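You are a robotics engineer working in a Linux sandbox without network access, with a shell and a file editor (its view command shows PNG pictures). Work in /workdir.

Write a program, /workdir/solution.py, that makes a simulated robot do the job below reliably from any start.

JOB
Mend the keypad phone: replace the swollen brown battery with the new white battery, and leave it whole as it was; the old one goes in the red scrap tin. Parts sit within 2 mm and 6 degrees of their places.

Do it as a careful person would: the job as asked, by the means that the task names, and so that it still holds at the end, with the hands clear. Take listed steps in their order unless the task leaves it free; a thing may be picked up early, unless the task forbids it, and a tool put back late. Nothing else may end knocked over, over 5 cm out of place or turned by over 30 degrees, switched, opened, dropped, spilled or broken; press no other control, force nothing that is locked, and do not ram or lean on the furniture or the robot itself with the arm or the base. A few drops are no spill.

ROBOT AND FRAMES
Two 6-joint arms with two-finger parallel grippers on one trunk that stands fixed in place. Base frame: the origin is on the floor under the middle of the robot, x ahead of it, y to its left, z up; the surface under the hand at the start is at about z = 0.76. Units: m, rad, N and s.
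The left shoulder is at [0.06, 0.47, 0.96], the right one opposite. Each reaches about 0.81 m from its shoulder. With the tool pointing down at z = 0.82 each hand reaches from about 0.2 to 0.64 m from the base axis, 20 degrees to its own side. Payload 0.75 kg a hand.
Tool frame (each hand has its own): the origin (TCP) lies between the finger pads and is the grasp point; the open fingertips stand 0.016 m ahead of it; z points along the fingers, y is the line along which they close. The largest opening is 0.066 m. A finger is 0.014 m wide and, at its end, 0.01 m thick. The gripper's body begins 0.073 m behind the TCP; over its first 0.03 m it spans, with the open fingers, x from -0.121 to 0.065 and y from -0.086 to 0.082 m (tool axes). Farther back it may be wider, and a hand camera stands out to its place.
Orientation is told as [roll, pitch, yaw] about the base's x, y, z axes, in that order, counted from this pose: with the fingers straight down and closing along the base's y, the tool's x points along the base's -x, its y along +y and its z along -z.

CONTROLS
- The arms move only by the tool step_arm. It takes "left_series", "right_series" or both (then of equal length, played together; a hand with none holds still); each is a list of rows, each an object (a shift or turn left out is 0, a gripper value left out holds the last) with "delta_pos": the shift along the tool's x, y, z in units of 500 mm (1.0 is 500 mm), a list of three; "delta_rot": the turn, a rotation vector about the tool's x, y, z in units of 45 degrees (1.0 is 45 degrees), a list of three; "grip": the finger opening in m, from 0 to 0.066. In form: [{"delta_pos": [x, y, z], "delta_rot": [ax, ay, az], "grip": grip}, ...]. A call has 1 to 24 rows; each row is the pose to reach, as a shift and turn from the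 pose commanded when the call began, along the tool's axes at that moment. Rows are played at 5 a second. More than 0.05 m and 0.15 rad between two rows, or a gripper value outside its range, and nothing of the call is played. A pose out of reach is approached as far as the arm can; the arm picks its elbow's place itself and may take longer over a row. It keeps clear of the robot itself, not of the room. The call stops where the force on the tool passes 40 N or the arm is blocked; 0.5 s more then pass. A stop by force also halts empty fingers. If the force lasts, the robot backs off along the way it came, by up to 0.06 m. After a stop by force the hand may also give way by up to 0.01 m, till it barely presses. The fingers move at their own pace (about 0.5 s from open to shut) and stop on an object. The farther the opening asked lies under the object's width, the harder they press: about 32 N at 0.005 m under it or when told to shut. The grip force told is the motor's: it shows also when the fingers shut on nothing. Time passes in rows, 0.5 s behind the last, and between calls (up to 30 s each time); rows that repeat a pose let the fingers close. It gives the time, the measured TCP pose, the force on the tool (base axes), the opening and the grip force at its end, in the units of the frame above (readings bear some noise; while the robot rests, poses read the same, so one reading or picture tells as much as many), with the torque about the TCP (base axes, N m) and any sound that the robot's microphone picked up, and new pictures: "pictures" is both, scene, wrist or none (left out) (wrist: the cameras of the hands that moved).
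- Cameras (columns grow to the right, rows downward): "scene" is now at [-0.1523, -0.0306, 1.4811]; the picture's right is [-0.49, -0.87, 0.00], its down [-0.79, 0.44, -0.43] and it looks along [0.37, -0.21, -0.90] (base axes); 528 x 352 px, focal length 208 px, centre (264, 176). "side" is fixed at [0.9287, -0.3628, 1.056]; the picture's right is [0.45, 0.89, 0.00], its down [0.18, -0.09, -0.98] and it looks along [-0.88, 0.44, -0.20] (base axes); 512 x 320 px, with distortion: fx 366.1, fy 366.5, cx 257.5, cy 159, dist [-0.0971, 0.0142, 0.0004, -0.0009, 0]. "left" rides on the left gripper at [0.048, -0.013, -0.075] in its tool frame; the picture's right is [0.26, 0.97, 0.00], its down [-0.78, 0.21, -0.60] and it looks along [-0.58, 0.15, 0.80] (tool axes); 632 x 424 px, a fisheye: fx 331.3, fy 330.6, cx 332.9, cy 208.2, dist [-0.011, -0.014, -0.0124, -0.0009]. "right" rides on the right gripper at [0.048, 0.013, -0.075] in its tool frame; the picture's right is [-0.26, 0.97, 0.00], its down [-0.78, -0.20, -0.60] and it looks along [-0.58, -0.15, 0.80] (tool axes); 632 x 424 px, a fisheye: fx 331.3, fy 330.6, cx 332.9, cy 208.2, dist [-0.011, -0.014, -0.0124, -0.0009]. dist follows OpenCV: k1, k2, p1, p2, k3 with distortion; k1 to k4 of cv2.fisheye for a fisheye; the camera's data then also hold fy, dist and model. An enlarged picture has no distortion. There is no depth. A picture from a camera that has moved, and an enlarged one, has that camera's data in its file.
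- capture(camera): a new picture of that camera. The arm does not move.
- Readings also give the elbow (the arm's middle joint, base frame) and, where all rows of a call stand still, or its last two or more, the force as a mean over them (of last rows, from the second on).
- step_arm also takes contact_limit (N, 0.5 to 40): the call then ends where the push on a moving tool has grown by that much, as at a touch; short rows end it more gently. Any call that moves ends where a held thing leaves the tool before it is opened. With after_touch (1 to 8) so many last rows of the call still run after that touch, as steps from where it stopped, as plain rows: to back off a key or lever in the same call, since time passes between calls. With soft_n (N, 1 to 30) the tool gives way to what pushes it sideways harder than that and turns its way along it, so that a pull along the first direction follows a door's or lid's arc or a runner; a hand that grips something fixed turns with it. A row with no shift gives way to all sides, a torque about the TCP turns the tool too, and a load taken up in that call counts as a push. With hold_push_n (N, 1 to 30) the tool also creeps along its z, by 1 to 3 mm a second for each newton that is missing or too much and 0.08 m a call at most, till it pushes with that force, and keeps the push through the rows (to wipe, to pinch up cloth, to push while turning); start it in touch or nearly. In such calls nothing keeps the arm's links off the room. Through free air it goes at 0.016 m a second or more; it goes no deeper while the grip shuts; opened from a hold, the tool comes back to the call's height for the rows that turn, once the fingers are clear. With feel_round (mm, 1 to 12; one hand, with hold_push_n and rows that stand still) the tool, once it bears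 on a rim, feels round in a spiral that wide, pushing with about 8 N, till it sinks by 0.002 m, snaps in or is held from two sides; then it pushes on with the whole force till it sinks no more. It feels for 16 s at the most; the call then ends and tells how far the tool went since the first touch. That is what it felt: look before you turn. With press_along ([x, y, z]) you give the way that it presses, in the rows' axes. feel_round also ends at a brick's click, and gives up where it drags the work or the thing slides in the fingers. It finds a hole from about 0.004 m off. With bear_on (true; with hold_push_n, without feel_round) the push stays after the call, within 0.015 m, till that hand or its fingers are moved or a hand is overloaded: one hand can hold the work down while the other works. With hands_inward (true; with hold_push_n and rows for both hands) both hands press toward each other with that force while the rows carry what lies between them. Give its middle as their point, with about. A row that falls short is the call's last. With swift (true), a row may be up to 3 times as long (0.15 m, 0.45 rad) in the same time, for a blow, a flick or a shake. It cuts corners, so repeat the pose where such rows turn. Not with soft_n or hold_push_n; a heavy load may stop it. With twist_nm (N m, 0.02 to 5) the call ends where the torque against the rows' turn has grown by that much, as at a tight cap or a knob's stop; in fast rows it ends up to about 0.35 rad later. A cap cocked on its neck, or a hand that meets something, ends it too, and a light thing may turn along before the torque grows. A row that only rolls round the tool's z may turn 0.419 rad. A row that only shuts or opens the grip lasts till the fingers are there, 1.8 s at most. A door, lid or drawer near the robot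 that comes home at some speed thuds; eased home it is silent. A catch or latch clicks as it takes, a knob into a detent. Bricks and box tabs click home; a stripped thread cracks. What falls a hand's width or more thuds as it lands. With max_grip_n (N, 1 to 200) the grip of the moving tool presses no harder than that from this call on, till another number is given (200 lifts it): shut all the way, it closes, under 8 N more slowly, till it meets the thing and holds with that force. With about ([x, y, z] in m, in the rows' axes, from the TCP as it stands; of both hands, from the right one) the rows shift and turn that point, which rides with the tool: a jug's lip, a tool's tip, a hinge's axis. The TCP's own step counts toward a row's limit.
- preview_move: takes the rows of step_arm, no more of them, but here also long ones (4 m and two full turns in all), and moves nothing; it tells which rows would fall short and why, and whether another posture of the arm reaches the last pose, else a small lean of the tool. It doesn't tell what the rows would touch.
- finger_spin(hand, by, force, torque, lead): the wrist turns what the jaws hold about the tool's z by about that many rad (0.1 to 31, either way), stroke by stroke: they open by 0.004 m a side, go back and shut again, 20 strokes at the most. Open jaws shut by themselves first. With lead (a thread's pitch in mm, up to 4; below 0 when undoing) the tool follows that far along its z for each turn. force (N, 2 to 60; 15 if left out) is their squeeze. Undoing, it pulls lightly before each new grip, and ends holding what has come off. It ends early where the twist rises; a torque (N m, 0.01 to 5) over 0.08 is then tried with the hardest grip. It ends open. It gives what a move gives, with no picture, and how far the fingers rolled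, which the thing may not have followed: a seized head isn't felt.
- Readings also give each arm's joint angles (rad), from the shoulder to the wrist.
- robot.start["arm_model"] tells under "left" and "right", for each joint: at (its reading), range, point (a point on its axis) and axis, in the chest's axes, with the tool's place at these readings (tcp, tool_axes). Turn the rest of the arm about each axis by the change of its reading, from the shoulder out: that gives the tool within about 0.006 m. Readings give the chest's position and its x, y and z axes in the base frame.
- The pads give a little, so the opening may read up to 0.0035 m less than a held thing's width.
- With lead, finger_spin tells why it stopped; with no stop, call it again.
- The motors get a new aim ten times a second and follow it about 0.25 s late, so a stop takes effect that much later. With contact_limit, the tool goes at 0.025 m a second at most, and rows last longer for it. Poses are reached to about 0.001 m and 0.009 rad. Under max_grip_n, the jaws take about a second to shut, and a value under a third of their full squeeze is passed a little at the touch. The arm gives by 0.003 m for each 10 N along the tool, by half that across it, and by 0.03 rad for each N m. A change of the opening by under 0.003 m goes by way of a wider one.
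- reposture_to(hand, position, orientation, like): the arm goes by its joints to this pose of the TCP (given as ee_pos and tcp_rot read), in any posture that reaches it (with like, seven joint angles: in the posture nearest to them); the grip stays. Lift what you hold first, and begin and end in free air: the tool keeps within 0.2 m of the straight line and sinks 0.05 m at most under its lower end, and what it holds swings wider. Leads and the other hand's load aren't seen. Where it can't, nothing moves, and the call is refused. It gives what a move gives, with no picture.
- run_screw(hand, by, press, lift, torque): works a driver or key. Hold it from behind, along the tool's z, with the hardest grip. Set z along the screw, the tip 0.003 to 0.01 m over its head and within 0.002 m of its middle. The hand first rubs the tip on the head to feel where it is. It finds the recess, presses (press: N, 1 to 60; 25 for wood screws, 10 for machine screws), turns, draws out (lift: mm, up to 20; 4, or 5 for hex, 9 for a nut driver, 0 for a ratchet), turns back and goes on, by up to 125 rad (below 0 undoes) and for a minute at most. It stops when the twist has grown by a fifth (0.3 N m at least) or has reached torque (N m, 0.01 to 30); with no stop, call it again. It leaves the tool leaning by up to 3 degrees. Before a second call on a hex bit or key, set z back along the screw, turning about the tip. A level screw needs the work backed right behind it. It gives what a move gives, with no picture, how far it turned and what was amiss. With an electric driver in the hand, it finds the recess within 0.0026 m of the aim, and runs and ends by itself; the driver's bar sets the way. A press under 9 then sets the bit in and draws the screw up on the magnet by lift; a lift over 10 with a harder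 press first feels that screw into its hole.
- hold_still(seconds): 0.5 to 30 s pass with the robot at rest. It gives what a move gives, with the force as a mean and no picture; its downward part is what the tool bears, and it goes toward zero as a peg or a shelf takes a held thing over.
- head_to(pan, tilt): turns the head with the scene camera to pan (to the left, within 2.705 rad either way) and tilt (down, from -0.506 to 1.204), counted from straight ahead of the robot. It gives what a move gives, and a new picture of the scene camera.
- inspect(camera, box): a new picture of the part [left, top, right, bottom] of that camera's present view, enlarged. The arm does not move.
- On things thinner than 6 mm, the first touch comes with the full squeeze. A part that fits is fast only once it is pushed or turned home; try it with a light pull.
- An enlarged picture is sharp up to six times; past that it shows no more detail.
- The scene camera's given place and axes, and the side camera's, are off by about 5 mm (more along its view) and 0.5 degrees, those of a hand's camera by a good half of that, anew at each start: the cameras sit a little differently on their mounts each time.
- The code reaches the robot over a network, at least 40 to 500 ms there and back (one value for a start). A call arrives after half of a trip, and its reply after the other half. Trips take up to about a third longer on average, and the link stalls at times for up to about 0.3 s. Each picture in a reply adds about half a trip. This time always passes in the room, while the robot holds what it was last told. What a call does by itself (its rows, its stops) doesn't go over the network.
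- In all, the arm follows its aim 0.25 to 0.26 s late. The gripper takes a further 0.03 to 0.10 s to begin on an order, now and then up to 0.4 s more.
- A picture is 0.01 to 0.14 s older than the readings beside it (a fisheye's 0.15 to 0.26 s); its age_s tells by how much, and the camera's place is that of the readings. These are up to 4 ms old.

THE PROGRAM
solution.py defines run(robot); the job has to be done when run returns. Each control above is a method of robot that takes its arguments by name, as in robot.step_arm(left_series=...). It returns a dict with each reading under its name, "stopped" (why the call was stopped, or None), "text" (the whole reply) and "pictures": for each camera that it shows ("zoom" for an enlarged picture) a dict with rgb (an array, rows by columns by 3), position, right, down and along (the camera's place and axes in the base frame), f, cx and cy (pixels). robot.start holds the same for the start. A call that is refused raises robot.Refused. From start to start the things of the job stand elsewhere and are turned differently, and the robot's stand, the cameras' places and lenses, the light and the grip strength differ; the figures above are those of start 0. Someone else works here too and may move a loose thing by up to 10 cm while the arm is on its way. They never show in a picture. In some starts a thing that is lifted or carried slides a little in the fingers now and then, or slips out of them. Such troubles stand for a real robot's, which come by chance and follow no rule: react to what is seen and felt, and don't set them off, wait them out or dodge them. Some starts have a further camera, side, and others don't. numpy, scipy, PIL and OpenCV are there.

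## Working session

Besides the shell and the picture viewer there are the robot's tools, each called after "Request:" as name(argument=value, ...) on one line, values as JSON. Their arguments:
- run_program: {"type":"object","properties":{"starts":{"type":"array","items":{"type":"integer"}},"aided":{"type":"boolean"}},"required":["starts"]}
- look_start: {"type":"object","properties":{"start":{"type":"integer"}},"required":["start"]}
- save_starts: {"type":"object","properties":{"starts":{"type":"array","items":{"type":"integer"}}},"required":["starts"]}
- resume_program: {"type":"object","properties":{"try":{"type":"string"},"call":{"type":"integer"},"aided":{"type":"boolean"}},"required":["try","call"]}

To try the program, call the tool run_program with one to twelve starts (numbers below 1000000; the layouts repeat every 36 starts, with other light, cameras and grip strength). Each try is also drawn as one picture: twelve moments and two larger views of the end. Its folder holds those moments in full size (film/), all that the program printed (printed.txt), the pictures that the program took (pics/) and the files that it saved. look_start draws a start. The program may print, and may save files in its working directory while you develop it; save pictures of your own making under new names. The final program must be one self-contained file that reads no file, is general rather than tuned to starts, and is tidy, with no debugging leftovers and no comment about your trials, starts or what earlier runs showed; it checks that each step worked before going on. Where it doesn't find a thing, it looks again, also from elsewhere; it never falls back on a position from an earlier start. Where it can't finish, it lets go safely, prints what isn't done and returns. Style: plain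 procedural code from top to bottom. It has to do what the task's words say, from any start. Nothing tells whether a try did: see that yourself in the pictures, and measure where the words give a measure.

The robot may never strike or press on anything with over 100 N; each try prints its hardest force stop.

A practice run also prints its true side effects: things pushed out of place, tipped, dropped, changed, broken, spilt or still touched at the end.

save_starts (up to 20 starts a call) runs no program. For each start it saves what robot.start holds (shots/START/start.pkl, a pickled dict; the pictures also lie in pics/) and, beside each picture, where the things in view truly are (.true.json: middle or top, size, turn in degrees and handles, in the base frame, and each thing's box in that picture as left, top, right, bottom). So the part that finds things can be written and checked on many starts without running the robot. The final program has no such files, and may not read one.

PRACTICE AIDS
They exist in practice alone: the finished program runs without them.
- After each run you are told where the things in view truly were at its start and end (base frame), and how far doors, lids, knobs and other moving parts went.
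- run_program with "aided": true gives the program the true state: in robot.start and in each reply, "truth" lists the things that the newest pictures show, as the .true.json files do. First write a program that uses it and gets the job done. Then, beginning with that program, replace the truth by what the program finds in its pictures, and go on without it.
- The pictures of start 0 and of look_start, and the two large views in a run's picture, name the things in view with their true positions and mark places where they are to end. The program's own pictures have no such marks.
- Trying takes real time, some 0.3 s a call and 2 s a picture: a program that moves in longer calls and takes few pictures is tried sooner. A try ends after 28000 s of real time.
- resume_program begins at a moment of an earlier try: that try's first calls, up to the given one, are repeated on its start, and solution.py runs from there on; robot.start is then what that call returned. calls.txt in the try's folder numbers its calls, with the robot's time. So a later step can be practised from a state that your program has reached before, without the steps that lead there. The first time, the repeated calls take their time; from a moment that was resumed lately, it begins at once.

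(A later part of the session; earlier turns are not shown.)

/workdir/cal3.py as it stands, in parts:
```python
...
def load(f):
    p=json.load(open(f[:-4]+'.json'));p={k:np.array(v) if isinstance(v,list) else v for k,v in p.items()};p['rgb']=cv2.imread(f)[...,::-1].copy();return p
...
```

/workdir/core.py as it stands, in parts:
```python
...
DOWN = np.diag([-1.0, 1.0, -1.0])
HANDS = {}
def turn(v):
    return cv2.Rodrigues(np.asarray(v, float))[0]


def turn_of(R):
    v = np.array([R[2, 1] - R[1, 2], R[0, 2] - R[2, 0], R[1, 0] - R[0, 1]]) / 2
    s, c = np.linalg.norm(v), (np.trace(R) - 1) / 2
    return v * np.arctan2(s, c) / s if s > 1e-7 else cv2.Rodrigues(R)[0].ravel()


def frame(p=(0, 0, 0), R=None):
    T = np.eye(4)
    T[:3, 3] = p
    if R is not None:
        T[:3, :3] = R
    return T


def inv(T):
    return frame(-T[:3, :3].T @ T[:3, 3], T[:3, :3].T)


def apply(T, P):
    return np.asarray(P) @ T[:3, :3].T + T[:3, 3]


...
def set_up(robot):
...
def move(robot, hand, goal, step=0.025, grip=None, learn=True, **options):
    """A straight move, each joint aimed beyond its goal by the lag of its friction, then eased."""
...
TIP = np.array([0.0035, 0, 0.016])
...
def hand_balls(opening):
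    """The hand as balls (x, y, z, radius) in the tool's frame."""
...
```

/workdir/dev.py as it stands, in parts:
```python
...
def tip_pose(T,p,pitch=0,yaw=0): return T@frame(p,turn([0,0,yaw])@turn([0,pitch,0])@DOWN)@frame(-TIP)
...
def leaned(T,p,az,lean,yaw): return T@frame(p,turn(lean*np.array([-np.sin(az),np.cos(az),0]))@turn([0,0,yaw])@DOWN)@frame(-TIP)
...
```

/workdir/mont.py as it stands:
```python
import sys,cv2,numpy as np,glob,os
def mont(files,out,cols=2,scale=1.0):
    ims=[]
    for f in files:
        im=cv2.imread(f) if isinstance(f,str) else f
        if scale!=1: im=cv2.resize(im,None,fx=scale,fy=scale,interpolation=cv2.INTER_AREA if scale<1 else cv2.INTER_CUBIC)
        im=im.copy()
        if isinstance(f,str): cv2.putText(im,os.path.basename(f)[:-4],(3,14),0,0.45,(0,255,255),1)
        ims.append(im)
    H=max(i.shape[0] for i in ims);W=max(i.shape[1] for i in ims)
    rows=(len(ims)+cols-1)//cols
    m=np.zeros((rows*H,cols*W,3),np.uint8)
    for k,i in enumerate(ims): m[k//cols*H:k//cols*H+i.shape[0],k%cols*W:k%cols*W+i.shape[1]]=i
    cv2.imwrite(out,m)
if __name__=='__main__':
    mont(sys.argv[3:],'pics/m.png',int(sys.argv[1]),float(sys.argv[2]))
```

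View /workdir/pics/m.png

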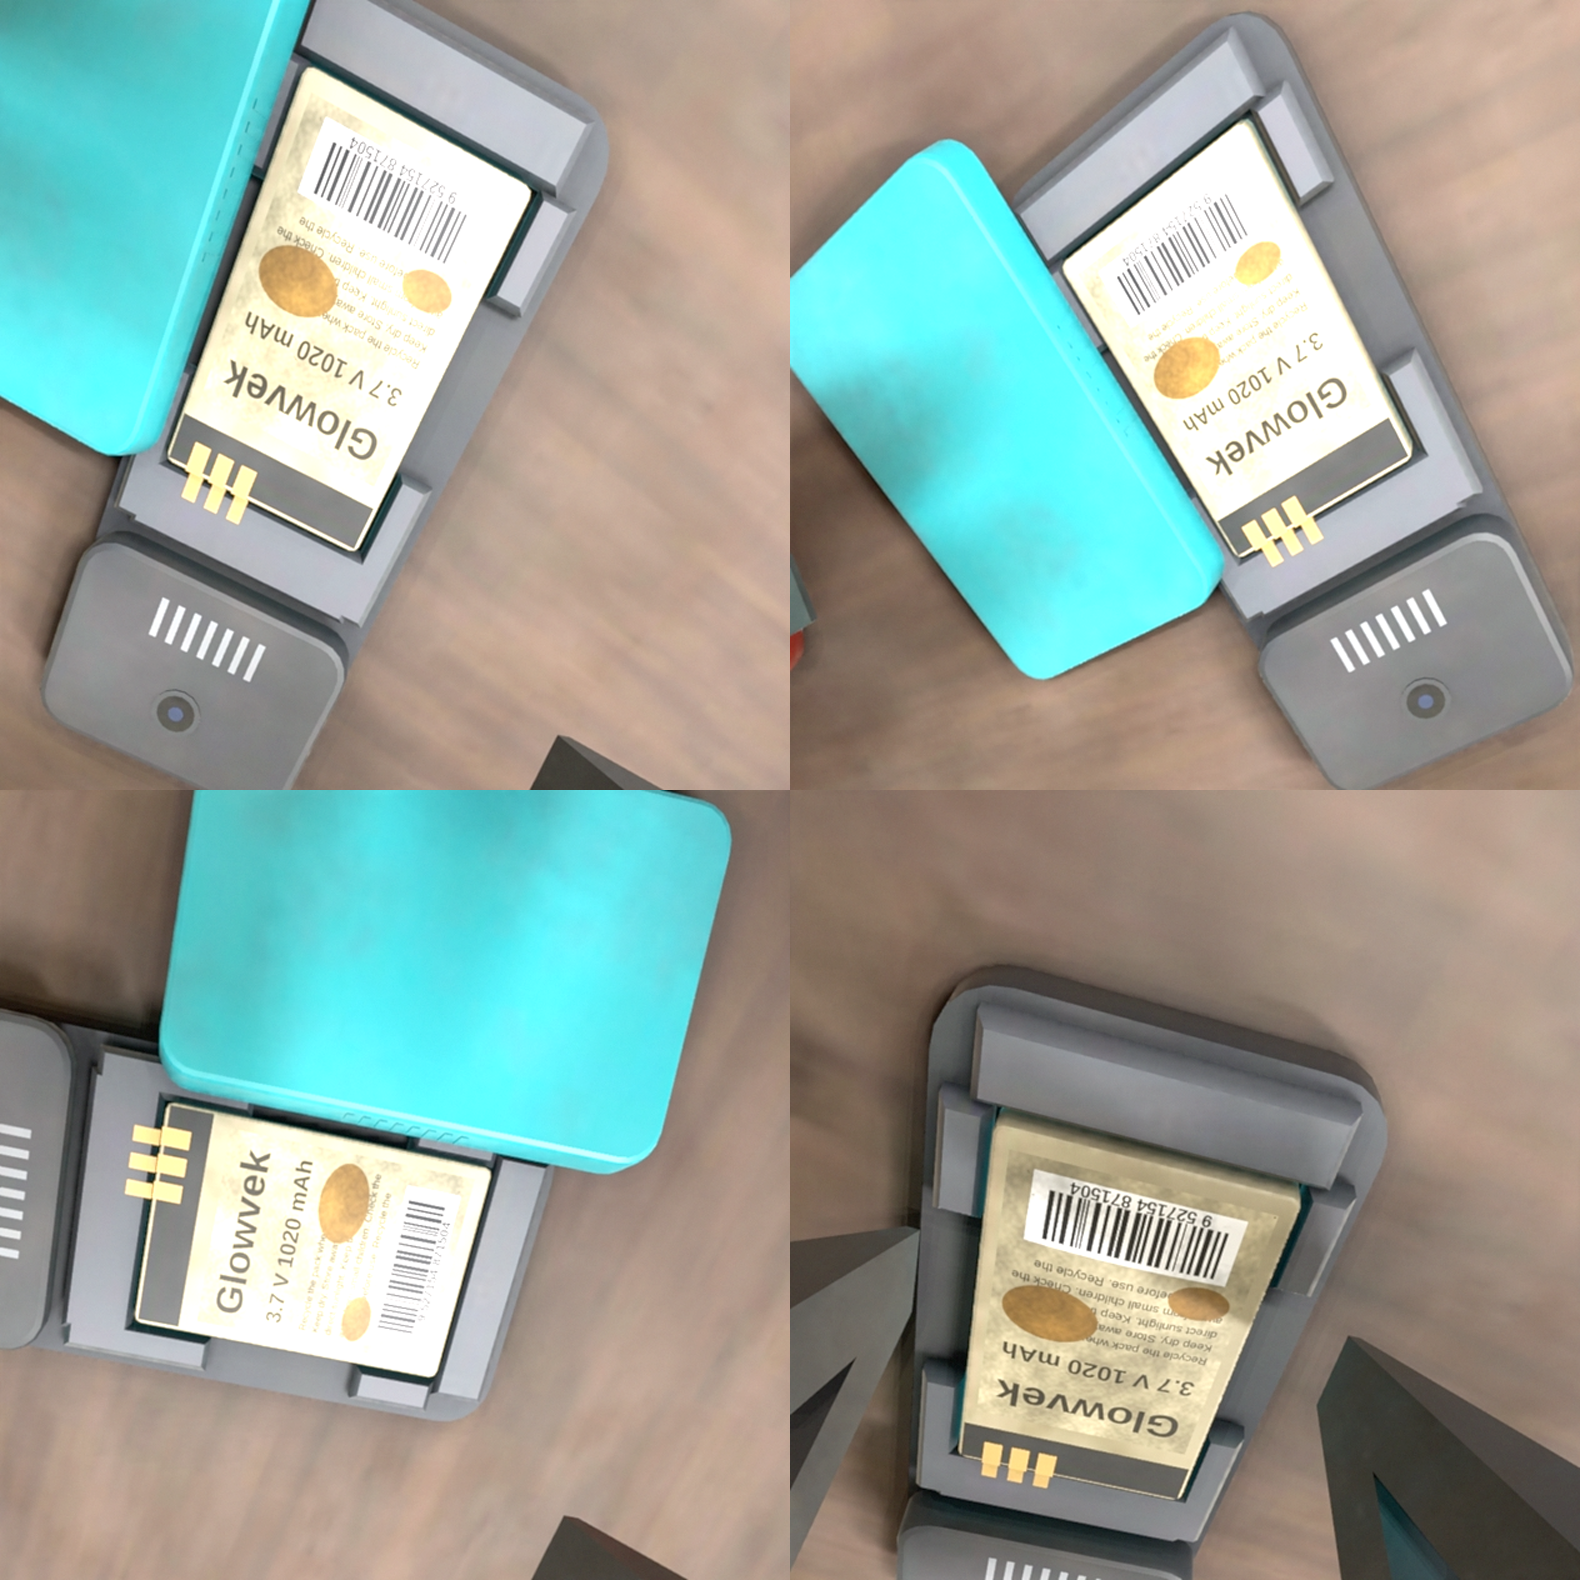

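```bash
cd /workdir && export OMP_NUM_THREADS=1 && cat > e17.py <<'E'
def rows_of(hand,aims):
    out=[]
    for T in aims:
        d=inv(hand['aim'])@T; out.append({'delta_pos': (d[:3, 3] / 0.5).tolist(), 'delta_rot': (turn_of(d[:3, :3]) / (np.pi / 4)).tolist()})
    return out
def run(robot):
    set_up(robot)
    L,R=HANDS['left'],HANDS['right']
    move(robot,L,frame([0.33,0.45,0.95],DOWN))
    for yaw in (0,1.57,3.14):
        move(robot,R,tip_pose(frame([0.38,-0.1,0.9]),[0,0,0],0,yaw))
        for lean in (0,0.3,0.5,0.7):
            for z in (0.77,0.82):
                xs=np.arange(0.38,0.10,-0.015)
                aims=[leaned(np.eye(4),[x,-0.1,z],np.pi,lean,yaw) for x in xs]
                r=robot.preview_move(right_series=rows_of(R,aims))
                print(yaw,lean,z,r['text'][:330].replace('\n',' | '))
    print(r)
E
cat core.py dev.py e17.py > solution.py
python3 - <<'E'
import pickle,json,cv2,numpy as np
from mont import mont
ims=[]
for s in (0,3,4,7,11,14,26,31,35,20,21,22):
    best=None
    for c in ('left','right'):
        t=json.load(open(f'shots/{s}/pics/000_{c}.true.json'))
        t=t if isinstance(t,list) else t.get('things',t)
        for o in t:
            if 'white batt' in o['name'] and o.get('box'):
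                b=o['box']; a=(b[2]-b[0])*(b[3]-b[1])
                if best is None or a>best[0]: best=(a,c,b)
    if best:
        im=cv2.imread(f'shots/{s}/pics/000_{best[1]}.png'); b=best[2]; cx,cy=int((b[0]+b[2])/2),int((b[1]+b[3])/2)
        im=cv2.copyMakeBorder(im,70,70,70,70,0); ims.append(im[cy:cy+140,cx:cx+140])
mont(ims,'pics/m.png',6,1.8)
E
```

```text
Traceback (most recent call last):
  File "<stdin>", line 16, in <module>
  File "/workdir/mont.py", line 6, in mont
    if scale!=1: im=cv2.resize(im,None,fx=scale,fy=scale,interpolation=cv2.INTER_AREA if scale<1 else cv2.INTER_CUBIC)
                    ~~~~~~~~~~^^^^^^^^^^^^^^^^^^^^^^^^^^^^^^^^^^^^^^^^^^^^^^^^^^^^^^^^^^^^^^^^^^^^^^^^^^^^^^^^^^^^^^^^
cv2.error: OpenCV(4.12.0) /io/opencv/modules/imgproc/src/resize.cpp:4208: error: (-215:Assertion failed) !ssize.empty() in function 'resize'
```

Request:
run_program(starts=[2], aided=true)

```text
start 2: the program ran to its end; ended at 19 s after 28 calls; force stops 0; side effects: none; picture: runs/020_start2/film.png
truly, at the start (base frame, m): black keypad phone middle [0.403, -0.037, 0.768], turned -81.0 degrees; new white battery middle [0.415, 0.163, 0.763], turned 50.0 degrees; teal battery cover middle [0.385, -0.04, 0.772], turned -81.0 degrees; tin top [0.338, -0.184, 0.764], turned -101.0 degrees; red scrap tin middle [0.338, -0.184, 0.774], turned -101.0 degrees; battery rest middle [0.31, 0.079, 0.766], turned -105.0 degrees; charging board middle [0.55, -0.01, 0.763], turned -86.0 degrees; power bank button middle [0.614, -0.145, 0.779], slid to -0.0 (shut 0.0, open 0.002); soldering iron power button middle [0.625, -0.215, 0.796], slid to -0.0 (shut 0.0, open 0.002); red opened phone middle [0.535, 0.32, 0.764], turned -90.0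 degrees; cordless soldering iron middle [0.693, -0.215, 0.786], turned 0.0 degrees; hot plate dial middle [0.685, 0.172, 0.788], turned to -50.0 degrees (shut -50.0, open 50.0); soldering iron rest middle [0.674, -0.215, 0.774], turned 0.0 degrees
truly, at the end (base frame, m): black keypad phone middle [0.403, -0.037, 0.768], turned -81.0 degrees; new white battery middle [0.415, 0.163, 0.763], turned 50.0 degrees; teal battery cover middle [0.385, -0.04, 0.772], turned -81.0 degrees; tin top [0.338, -0.184, 0.764], turned -101.0 degrees; red scrap tin middle [0.338, -0.184, 0.774], turned -101.0 degrees; battery rest middle [0.31, 0.079, 0.766], turned -105.0 degrees; charging board middle [0.55, -0.01, 0.763], turned -86.0 degrees; power bank button middle [0.614, -0.145, 0.779], slid to -0.0 (shut 0.0, open 0.002); soldering iron power button middle [0.625, -0.215, 0.796], slid to -0.0 (shut 0.0, open 0.002); red opened phone middle [0.535, 0.32, 0.764], turned -90.0 degrees; cordless soldering iron middle [0.693, -0.215, 0.786], turned 0.0 degrees; soldering iron rest middle [0.674, -0.215, 0.774], turned 0.0 degrees; wireless power bank middle [0.695, -0.12, 0.769], turned -90.0 degrees; battery charger middle [0.725, 0.0, 0.774], turned -90.0 degrees; charger lid middle [0.737, 0.001, 0.793], turned to -0.0 degrees (shut 0.0, open 105.0); gold back cover middle [0.68, 0.405, 0.763], turned -4.0 degrees
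truly, parts that move: power bank button slides from 0 (shut) to 2 (open) mm: -0 at the start, -0 to -0 on the way, -0 at the end; soldering iron power button slides from 0 (shut) to 2 (open) mm: -0 at the start, -0 to -0 on the way, -0 at the end; hot plate dial turns from -50 (shut) to 50 (open) degrees: -50 at the start, -50 to -50 on the way, -50 at the end; hot plate power button slides from 0 (shut) to 2 (open) mm: -0 at the start, -0 to -0 on the way, -0 at the end; charger lid turns from 0 (shut) to 105 (open) degrees: -0 at the start, -0 to -0 on the way, -0 at the end
 and 0.0 rad; no clear posture reaches the last pose from here)", 'truth': [{'name': 'black keypad phone', 'centre': [0.403, -0.037, 0.768], 'size': [0.05, 0.116, 0.016], 'yaw': -81.0, 'tilt': 0, 'foot_top_z': [0.76, 0.776]}, {'name': 'new white battery', 'centre': [0.415, 0.163, 0.763], 'size': [0.034, 0.053, 0.006], 'yaw': 50.0, 'tilt': 0, 'foot_top_z': [0.76, 0.765]}, {'name': 'teal battery cover', 'centre': [0.385, -0.04, 0.772], 'size': [0.05, 0.079, 0.008], 'yaw': -81.0, 'tilt': 0, 'foot_top_z': [0.768, 0.776]}, {'name': 'tin', 'top': [0.338, -0.184, 0.764], 'size': [0.084, 0.114], 'yaw': -101.0}, {'name': 'red scrap tin', 'centre': [0.338, -0.184, 0.774], 'size': [0.09, 0.12, 0.028], 'yaw': -101.0, 'tilt': 0, 'foot_top_z': [0.76, 0.788]}, {'name': 'battery rest', 'centre': [0.31, 0.079, 0.766], 'size': [0.07, 0.086, 0.012], 'yaw': -105.0, 'tilt': 0, 'foot_top_z': [0.76, 0.772]}, {'name': 'charging board', 'centre': [0.55, -0.01, 0.763], 'size': [0.09, 0.06, 0.006], 'yaw': -86.0, 'tilt': 0, 'foot_top_z': [0.76, 0.766]}, {'name': 'power bank button', 'centre': [0.614, -0.145, 0.779], 'handles': [[0.614, -0.145, 0.78]], 'moves': 'slides', 'axis': [0.0, 0.0, -1.0], 'now': -0.0, 'shut_open': [0.0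, 0.002]}, {'name': 'soldering iron power button', 'centre': [0.625, -0.215, 0.796], 'handles': [[0.625, -0.215, 0.797]], 'moves': 'slides', 'axis': [0.0, 0.0, -1.0], 'now': -0.0, 'shut_open': [0.0, 0.002]}, {'name': 'red opened phone', 'centre': [0.535, 0.32, 0.764], 'size': [0.073, 0.15, 0.008], 'yaw': -90.0, 'tilt': 0, 'foot_top_z': [0.76, 0.768]}, {'name': 'cordless soldering iron', 'centre': [0.693, -0.215, 0.786], 'size': [0.175, 0.02, 0.017], 'yaw': 0.0, 'tilt': 0, 'foot_top_z': [0.778, 0.795]}, {'name': 'soldering iron rest', 'centre': [0.674, -0.215, 0.774], 'size': [0.112, 0.044, 0.028], 'yaw': 0.0, 'tilt': 0, 'foot_top_z': [0.76, 0.788]}, {'name': 'wireless power bank', 'centre': [0.695, -0.12, 0.769], 'size': [0.08, 0.19, 0.018], 'yaw': -90.0, 'tilt': 0, 'foot_top_z': [0.76, 0.778]}, {'name': 'battery charger', 'centre': [0.725, 0.0, 0.774], 'size': [0.1, 0.136, 0.028], 'yaw': -90.0, 'tilt': 0, 'foot_top_z': [0.76, 0.788]}, {'name': 'charger lid', 'centre': [0.737, 0.001, 0.793], 'moves': 'turns', 'axis': [0.0, 1.0, 0.0], 'pivot': [0.789, 0.0, 0.791], 'now': -0.0, 'shut_open': [0.0, 105.0]}, {'name': 'gold back cover', 'centre': [0.68, 0.405, 0.763], 'size': [0.146, 0.072, 0.006], 'yaw': -4.0, 'tilt': 0, 'foot_top_z': [0.76, 0.766]}], 'pictures': {}}
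```

```bash
cd /workdir && cat runs/020*/printed.txt | cut -c1-260 | head -25
```

```text
0 0 0.77 right hand would fall short: row 15, 16, 17, 18, 19 (row 15: the arm would meet the robot's body; short by 0.016 m and 0.0 rad; no clear posture reaches the last pose from here)
0 0 0.82 right hand would fall short: row 15, 16, 17, 18, 19 (row 15: the arm would meet the robot's body; short by 0.008 m and 0.0 rad; no clear posture reaches the last pose from here)
0 0.3 0.77 right hand would fall short: row 13, 14, 15, 16, 17, 18, 19 (row 13: the arm would meet the robot's body; short by 0.017 m and 0.0 rad; no clear posture reaches the last pose from here)
0 0.3 0.82 right hand would fall short: row 15, 16, 17, 18, 19 (row 15: the arm would meet the robot's body; short by 0.011 m and 0.0 rad; no clear posture reaches the last pose from here)
0 0.5 0.77 right hand would fall short: row 9, 10, 11, 12, 13, 14, 15, 16, 17, 18, 19 (row 9: the arm would meet the robot's body; short by 0.016 m and 0.0 rad; no clear posture reaches the last pose from here)
0 0.5 0.82 right hand would fall short: row 15, 16, 17, 18, 19 (row 15: the arm would meet the robot's body; short by 0.013 m and 0.0 rad; no clear posture reaches the last pose from here)
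0 0.7 0.77 right hand would fall short: row 8, 9, 10, 11, 12, 13, 14, 15, 16, 17, 18, 19 (row 8: the arm would meet the robot's body; short by 0.01 m and 0.0 rad; no clear posture reaches the last pose from here)
0 0.7 0.82 right hand would fall short: row 15, 16, 17, 18, 19 (row 15: the arm would meet the robot's body; short by 0.016 m and 0.0 rad; no clear posture reaches the last pose from here)
1.57 0 0.77 right hand would fall short: row 12, 13, 14, 15, 16, 17, 18, 19 (row 12: the arm would meet the robot's body; short by 0.018 m and 0.0 rad; no clear posture reaches the last pose from here)
1.57 0 0.82 right hand would fall short: row 12, 13, 14, 15, 16, 17, 18, 19 (row 12: the arm would meet the robot's body; short by 0.004 m and 0.0 rad; no clear posture reaches the last pose from here)
1.57 0.3 0.77 right hand would fall short: row 10, 11, 12, 13, 14, 15, 16, 17, 18, 19 (row 10: the arm would meet the robot's body; short by 0.009 m and 0.0 rad; no clear posture reaches the last pose from here)
1.57 0.3 0.82 right hand would fall short: row 12, 13, 14, 15, 16, 17, 18, 19 (row 12: the arm would meet the robot's body; short by 0.008 m and 0.0 rad; no clear posture reaches the last pose from here)
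1.57 0.5 0.77 right hand would fall short: row 7, 8, 9, 10, 11, 12, 13, 14, 15, 16, 17, 18, 19 (row 7: the arm would meet the robot's body; short by 0.011 m and 0.0 rad; no clear posture reaches the last pose from here)
1.57 0.5 0.82 right hand would fall short: row 11, 12, 13, 14, 15, 16, 17, 18, 19 (row 11: the arm would meet the robot's body; short by 0.014 m and 0.0 rad; no clear posture reaches the last pose from here)
1.57 0.7 0.77 right hand would fall short: row 6, 7, 8, 9, 10, 11, 12, 13, 14, 15, 16, 17, 18, 19 (row 6: the arm would meet the robot's body; short by 0.017 m and 0.0 rad; no clear posture reaches the last pose from here)
1.57 0.7 0.82 right hand would fall short: row 10, 11, 12, 13, 14, 15, 16, 17, 18, 19 (row 10: the arm would meet the robot's body; short by 0.014 m and 0.0 rad; no clear posture reaches the last pose from here)
3.14 0 0.77 right hand would fall short: row 14, 15, 16, 17, 18, 19 (row 14: the arm would meet the robot's body; short by 0.012 m and 0.0 rad; no clear posture reaches the last pose from here)
3.14 0 0.82 right hand would fall short: row 15, 16, 17, 18, 19 (row 15: the arm would meet the robot's body; short by 0.016 m and 0.0 rad; no clear posture reaches the last pose from here)
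3.14 0.3 0.77 right hand would fall short: row 12, 13, 14, 15, 16, 17, 18, 19 (row 12: the arm would meet the robot's body; short by 0.01 m and 0.0 rad; no clear posture reaches the last pose from here)
3.14 0.3 0.82 right hand would fall short: row 14, 15, 16, 17, 18, 19 (row 14: the arm would meet the robot's body; short by 0.004 m and 0.0 rad; no clear posture reaches the last pose from here)
3.14 0.5 0.77 right hand would fall short: row 4, 5, 6, 7, 8, 9, 10, 11, 12, 13, 14, 15, 16, 17, 18, 19 (row 4: the arm would meet the robot's body; short by 0.015 m and 0.0 rad; no clear posture reaches the last pose from here)
3.14 0.5 0.82 right hand would fall short: row 14, 15, 16, 17, 18, 19 (row 14: the arm would meet the robot's body; short by 0.006 m and 0.0 rad; no clear posture reaches the last pose from here)
3.14 0.7 0.77 right hand would fall short: row 3, 4, 5, 6, 7, 8, 9, 10, 11, 12, 13, 14, 15, 16, 17, 18, 19 (row 3: the arm would meet the robot's body; short by 0.01 m and 0.0 rad; no clear posture reaches the last pose from here)
3.14 0.7 0.82 right hand would fall short: row 4, 5, 6, 7, 8, 9, 10, 11, 12, 13, 14, 15, 16, 17, 18, 19 (row 4: the arm would meet the robot's body; short by 0.008 m and 0.0 rad; no clear posture reaches the last pose from here)
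{'stopped': None, 'text': "right hand would fall short: row 4, 5, 6, 7, 8, 9, 10, 11, 12, 13, 14, 15, 16, 17, 18, 19 (row 4: the arm would meet the robot's body; short by 0.008 m and 0.0 rad; no clear posture reaches the last pose from here)", 'right hand woul
```

View /workdir/pics/m.png

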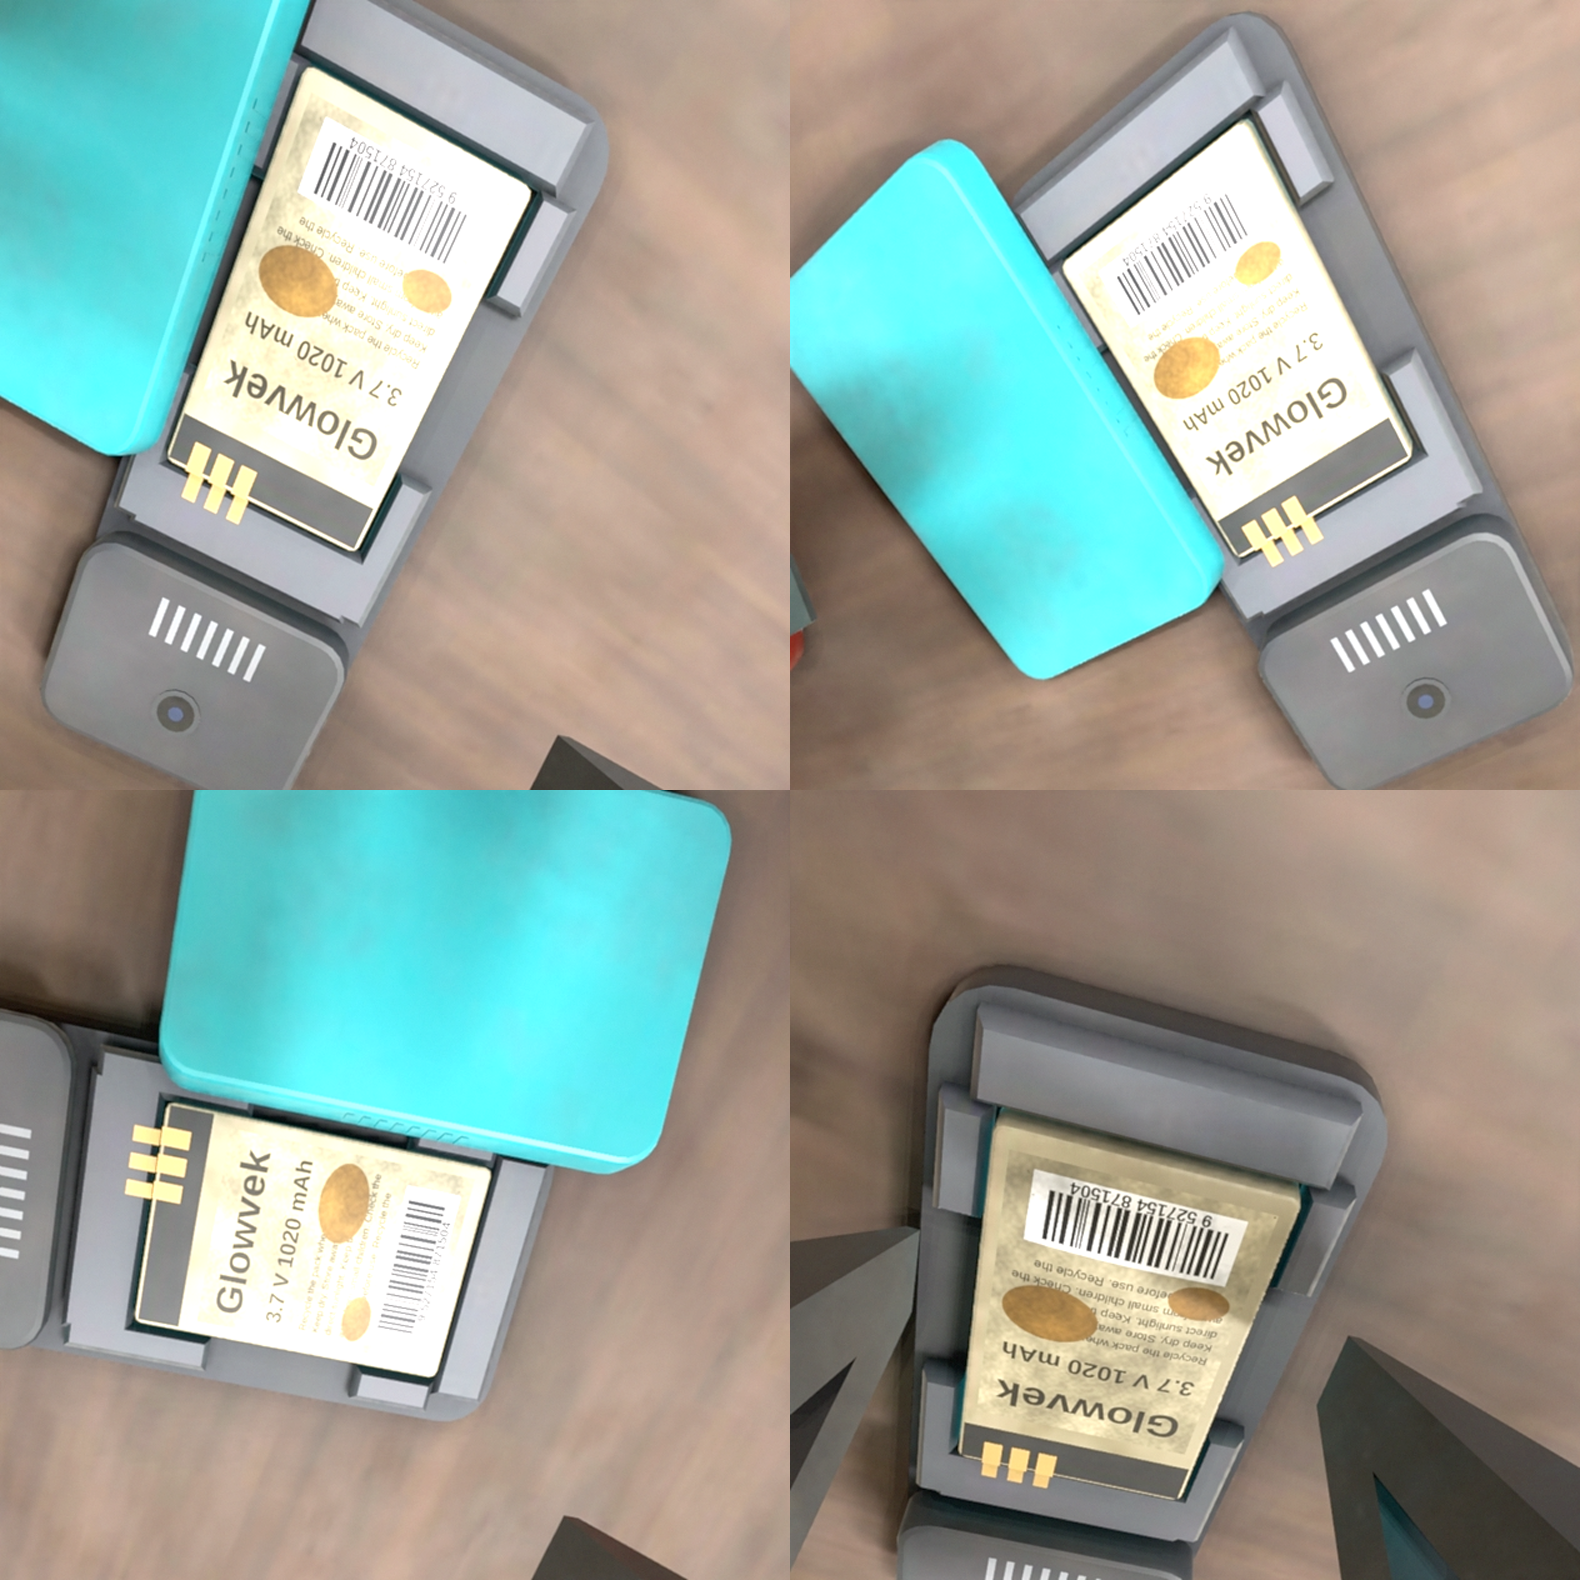

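```bash
cd /workdir && export OMP_NUM_THREADS=1 && python3 - <<'E'
from core import *
import re,itertools
def leaned(T,p,az,lean,yaw): return T@frame(p,turn(lean*np.array([-np.sin(az),np.cos(az),0]))@turn([0,0,yaw])@DOWN)@frame(-TIP)
D=[]
for l in open('runs/020_start2/printed.txt').read().split('\n')[:24]:
    yaw,lean,z=map(float,l.split()[:3]); k=int(re.search(r'\(row (\d+)',l).group(1)); D.append((yaw,lean,z,0.38-0.015*(k-1.5)))
B=hand_balls(0.066); xs=np.arange(0.40,0.10,-0.003)
PP=[np.array([apply(leaned(np.eye(4),[x,0,z],np.pi,lean,yaw),B[:,:3]) for x in xs]) for yaw,lean,z,_ in D]
res=[]
for xf in np.arange(0.12,0.2,0.005):
  for zh in np.arange(0.80,0.90,0.005):
    pred=[]
    for P in PP:
        d=np.hypot(np.maximum(P[...,0]-xf,0),np.maximum(P[...,2]-zh,0))-B[:,3]
        hit=(d.min(1)<0); pred.append(xs[hit.argmax()] if hit.any() else 0.1)
    e=np.array(pred)-[d[3] for d in D]; res.append((np.abs(e).mean(),xf,zh,np.round(e*1000)))
res.sort(key=lambda r:r[0])
for r in res[:3]: print(r)
E
python3 - <<'E'
import json; t=json.load(open('/workdir/shots/0/pics/000_left.true.json')); print(str(t)[:700])
E
```

```text
(np.float64(0.007291666666666675), np.float64(0.16500000000000004), np.float64(0.8300000000000001), array([ 12.,  -9.,   3.,  -3.,  -3.,   0.,  -6.,   9.,   6., -15.,  15.,
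         6.,  -6.,   6., -12.,   3.,   3.,  -6.,  -6., -18.,  -3., -12.,
        -9.,  -6.]))
(np.float64(0.007458333333333306), np.float64(0.17000000000000004), np.float64(0.8300000000000001), array([ 18.,  -3.,   9.,   3.,   0.,   6.,  -3.,  15.,  12.,  -9.,  21.,
         9.,  -3.,   9.,  -6.,   9.,   9.,  -3.,  -3., -12.,   0.,  -9.,
        -6.,   0.]))
(np.float64(0.008958333333333372), np.float64(0.16000000000000003), np.float64(0.8300000000000001), array([  9., -12.,  -3.,  -9.,  -9.,  -3., -12.,   3.,   0., -18.,  12.,
         0., -12.,   0., -18.,   0.,   0., -12., -12., -21.,  -9., -18.,
       -15., -12.]))
{'time_s': 0.0, 'things': [{'name': 'black keypad phone', 'centre': [0.432, -0.051, 0.768], 'size': [0.05, 0.116, 0.016], 'yaw': -119.0, 'tilt': 0, 'foot_top_z': [0.76, 0.776], 'box': [140, 52, 226, 138]}, {'name': 'new white battery', 'centre': [0.302, -0.066, 0.763], 'size': [0.034, 0.053, 0.006], 'yaw': 111.0, 'tilt': 0, 'foot_top_z': [0.76, 0.765], 'box': [158, -34, 216, 25]}, {'name': 'teal battery cover', 'centre': [0.415, -0.042, 0.772], 'size': [0.05, 0.079, 0.008], 'yaw': -119.0, 'tilt': 0, 'foot_top_z': [0.768, 0.776], 'box': [152, 52, 225, 133]}, {'name': 'tin', 'top': [0.342, -0.183, 0.764], 'size': [0.084, 0.114], 'yaw': -106.0}, {'name': 'red scrap tin', 'centre': [0.342, -0.18
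```

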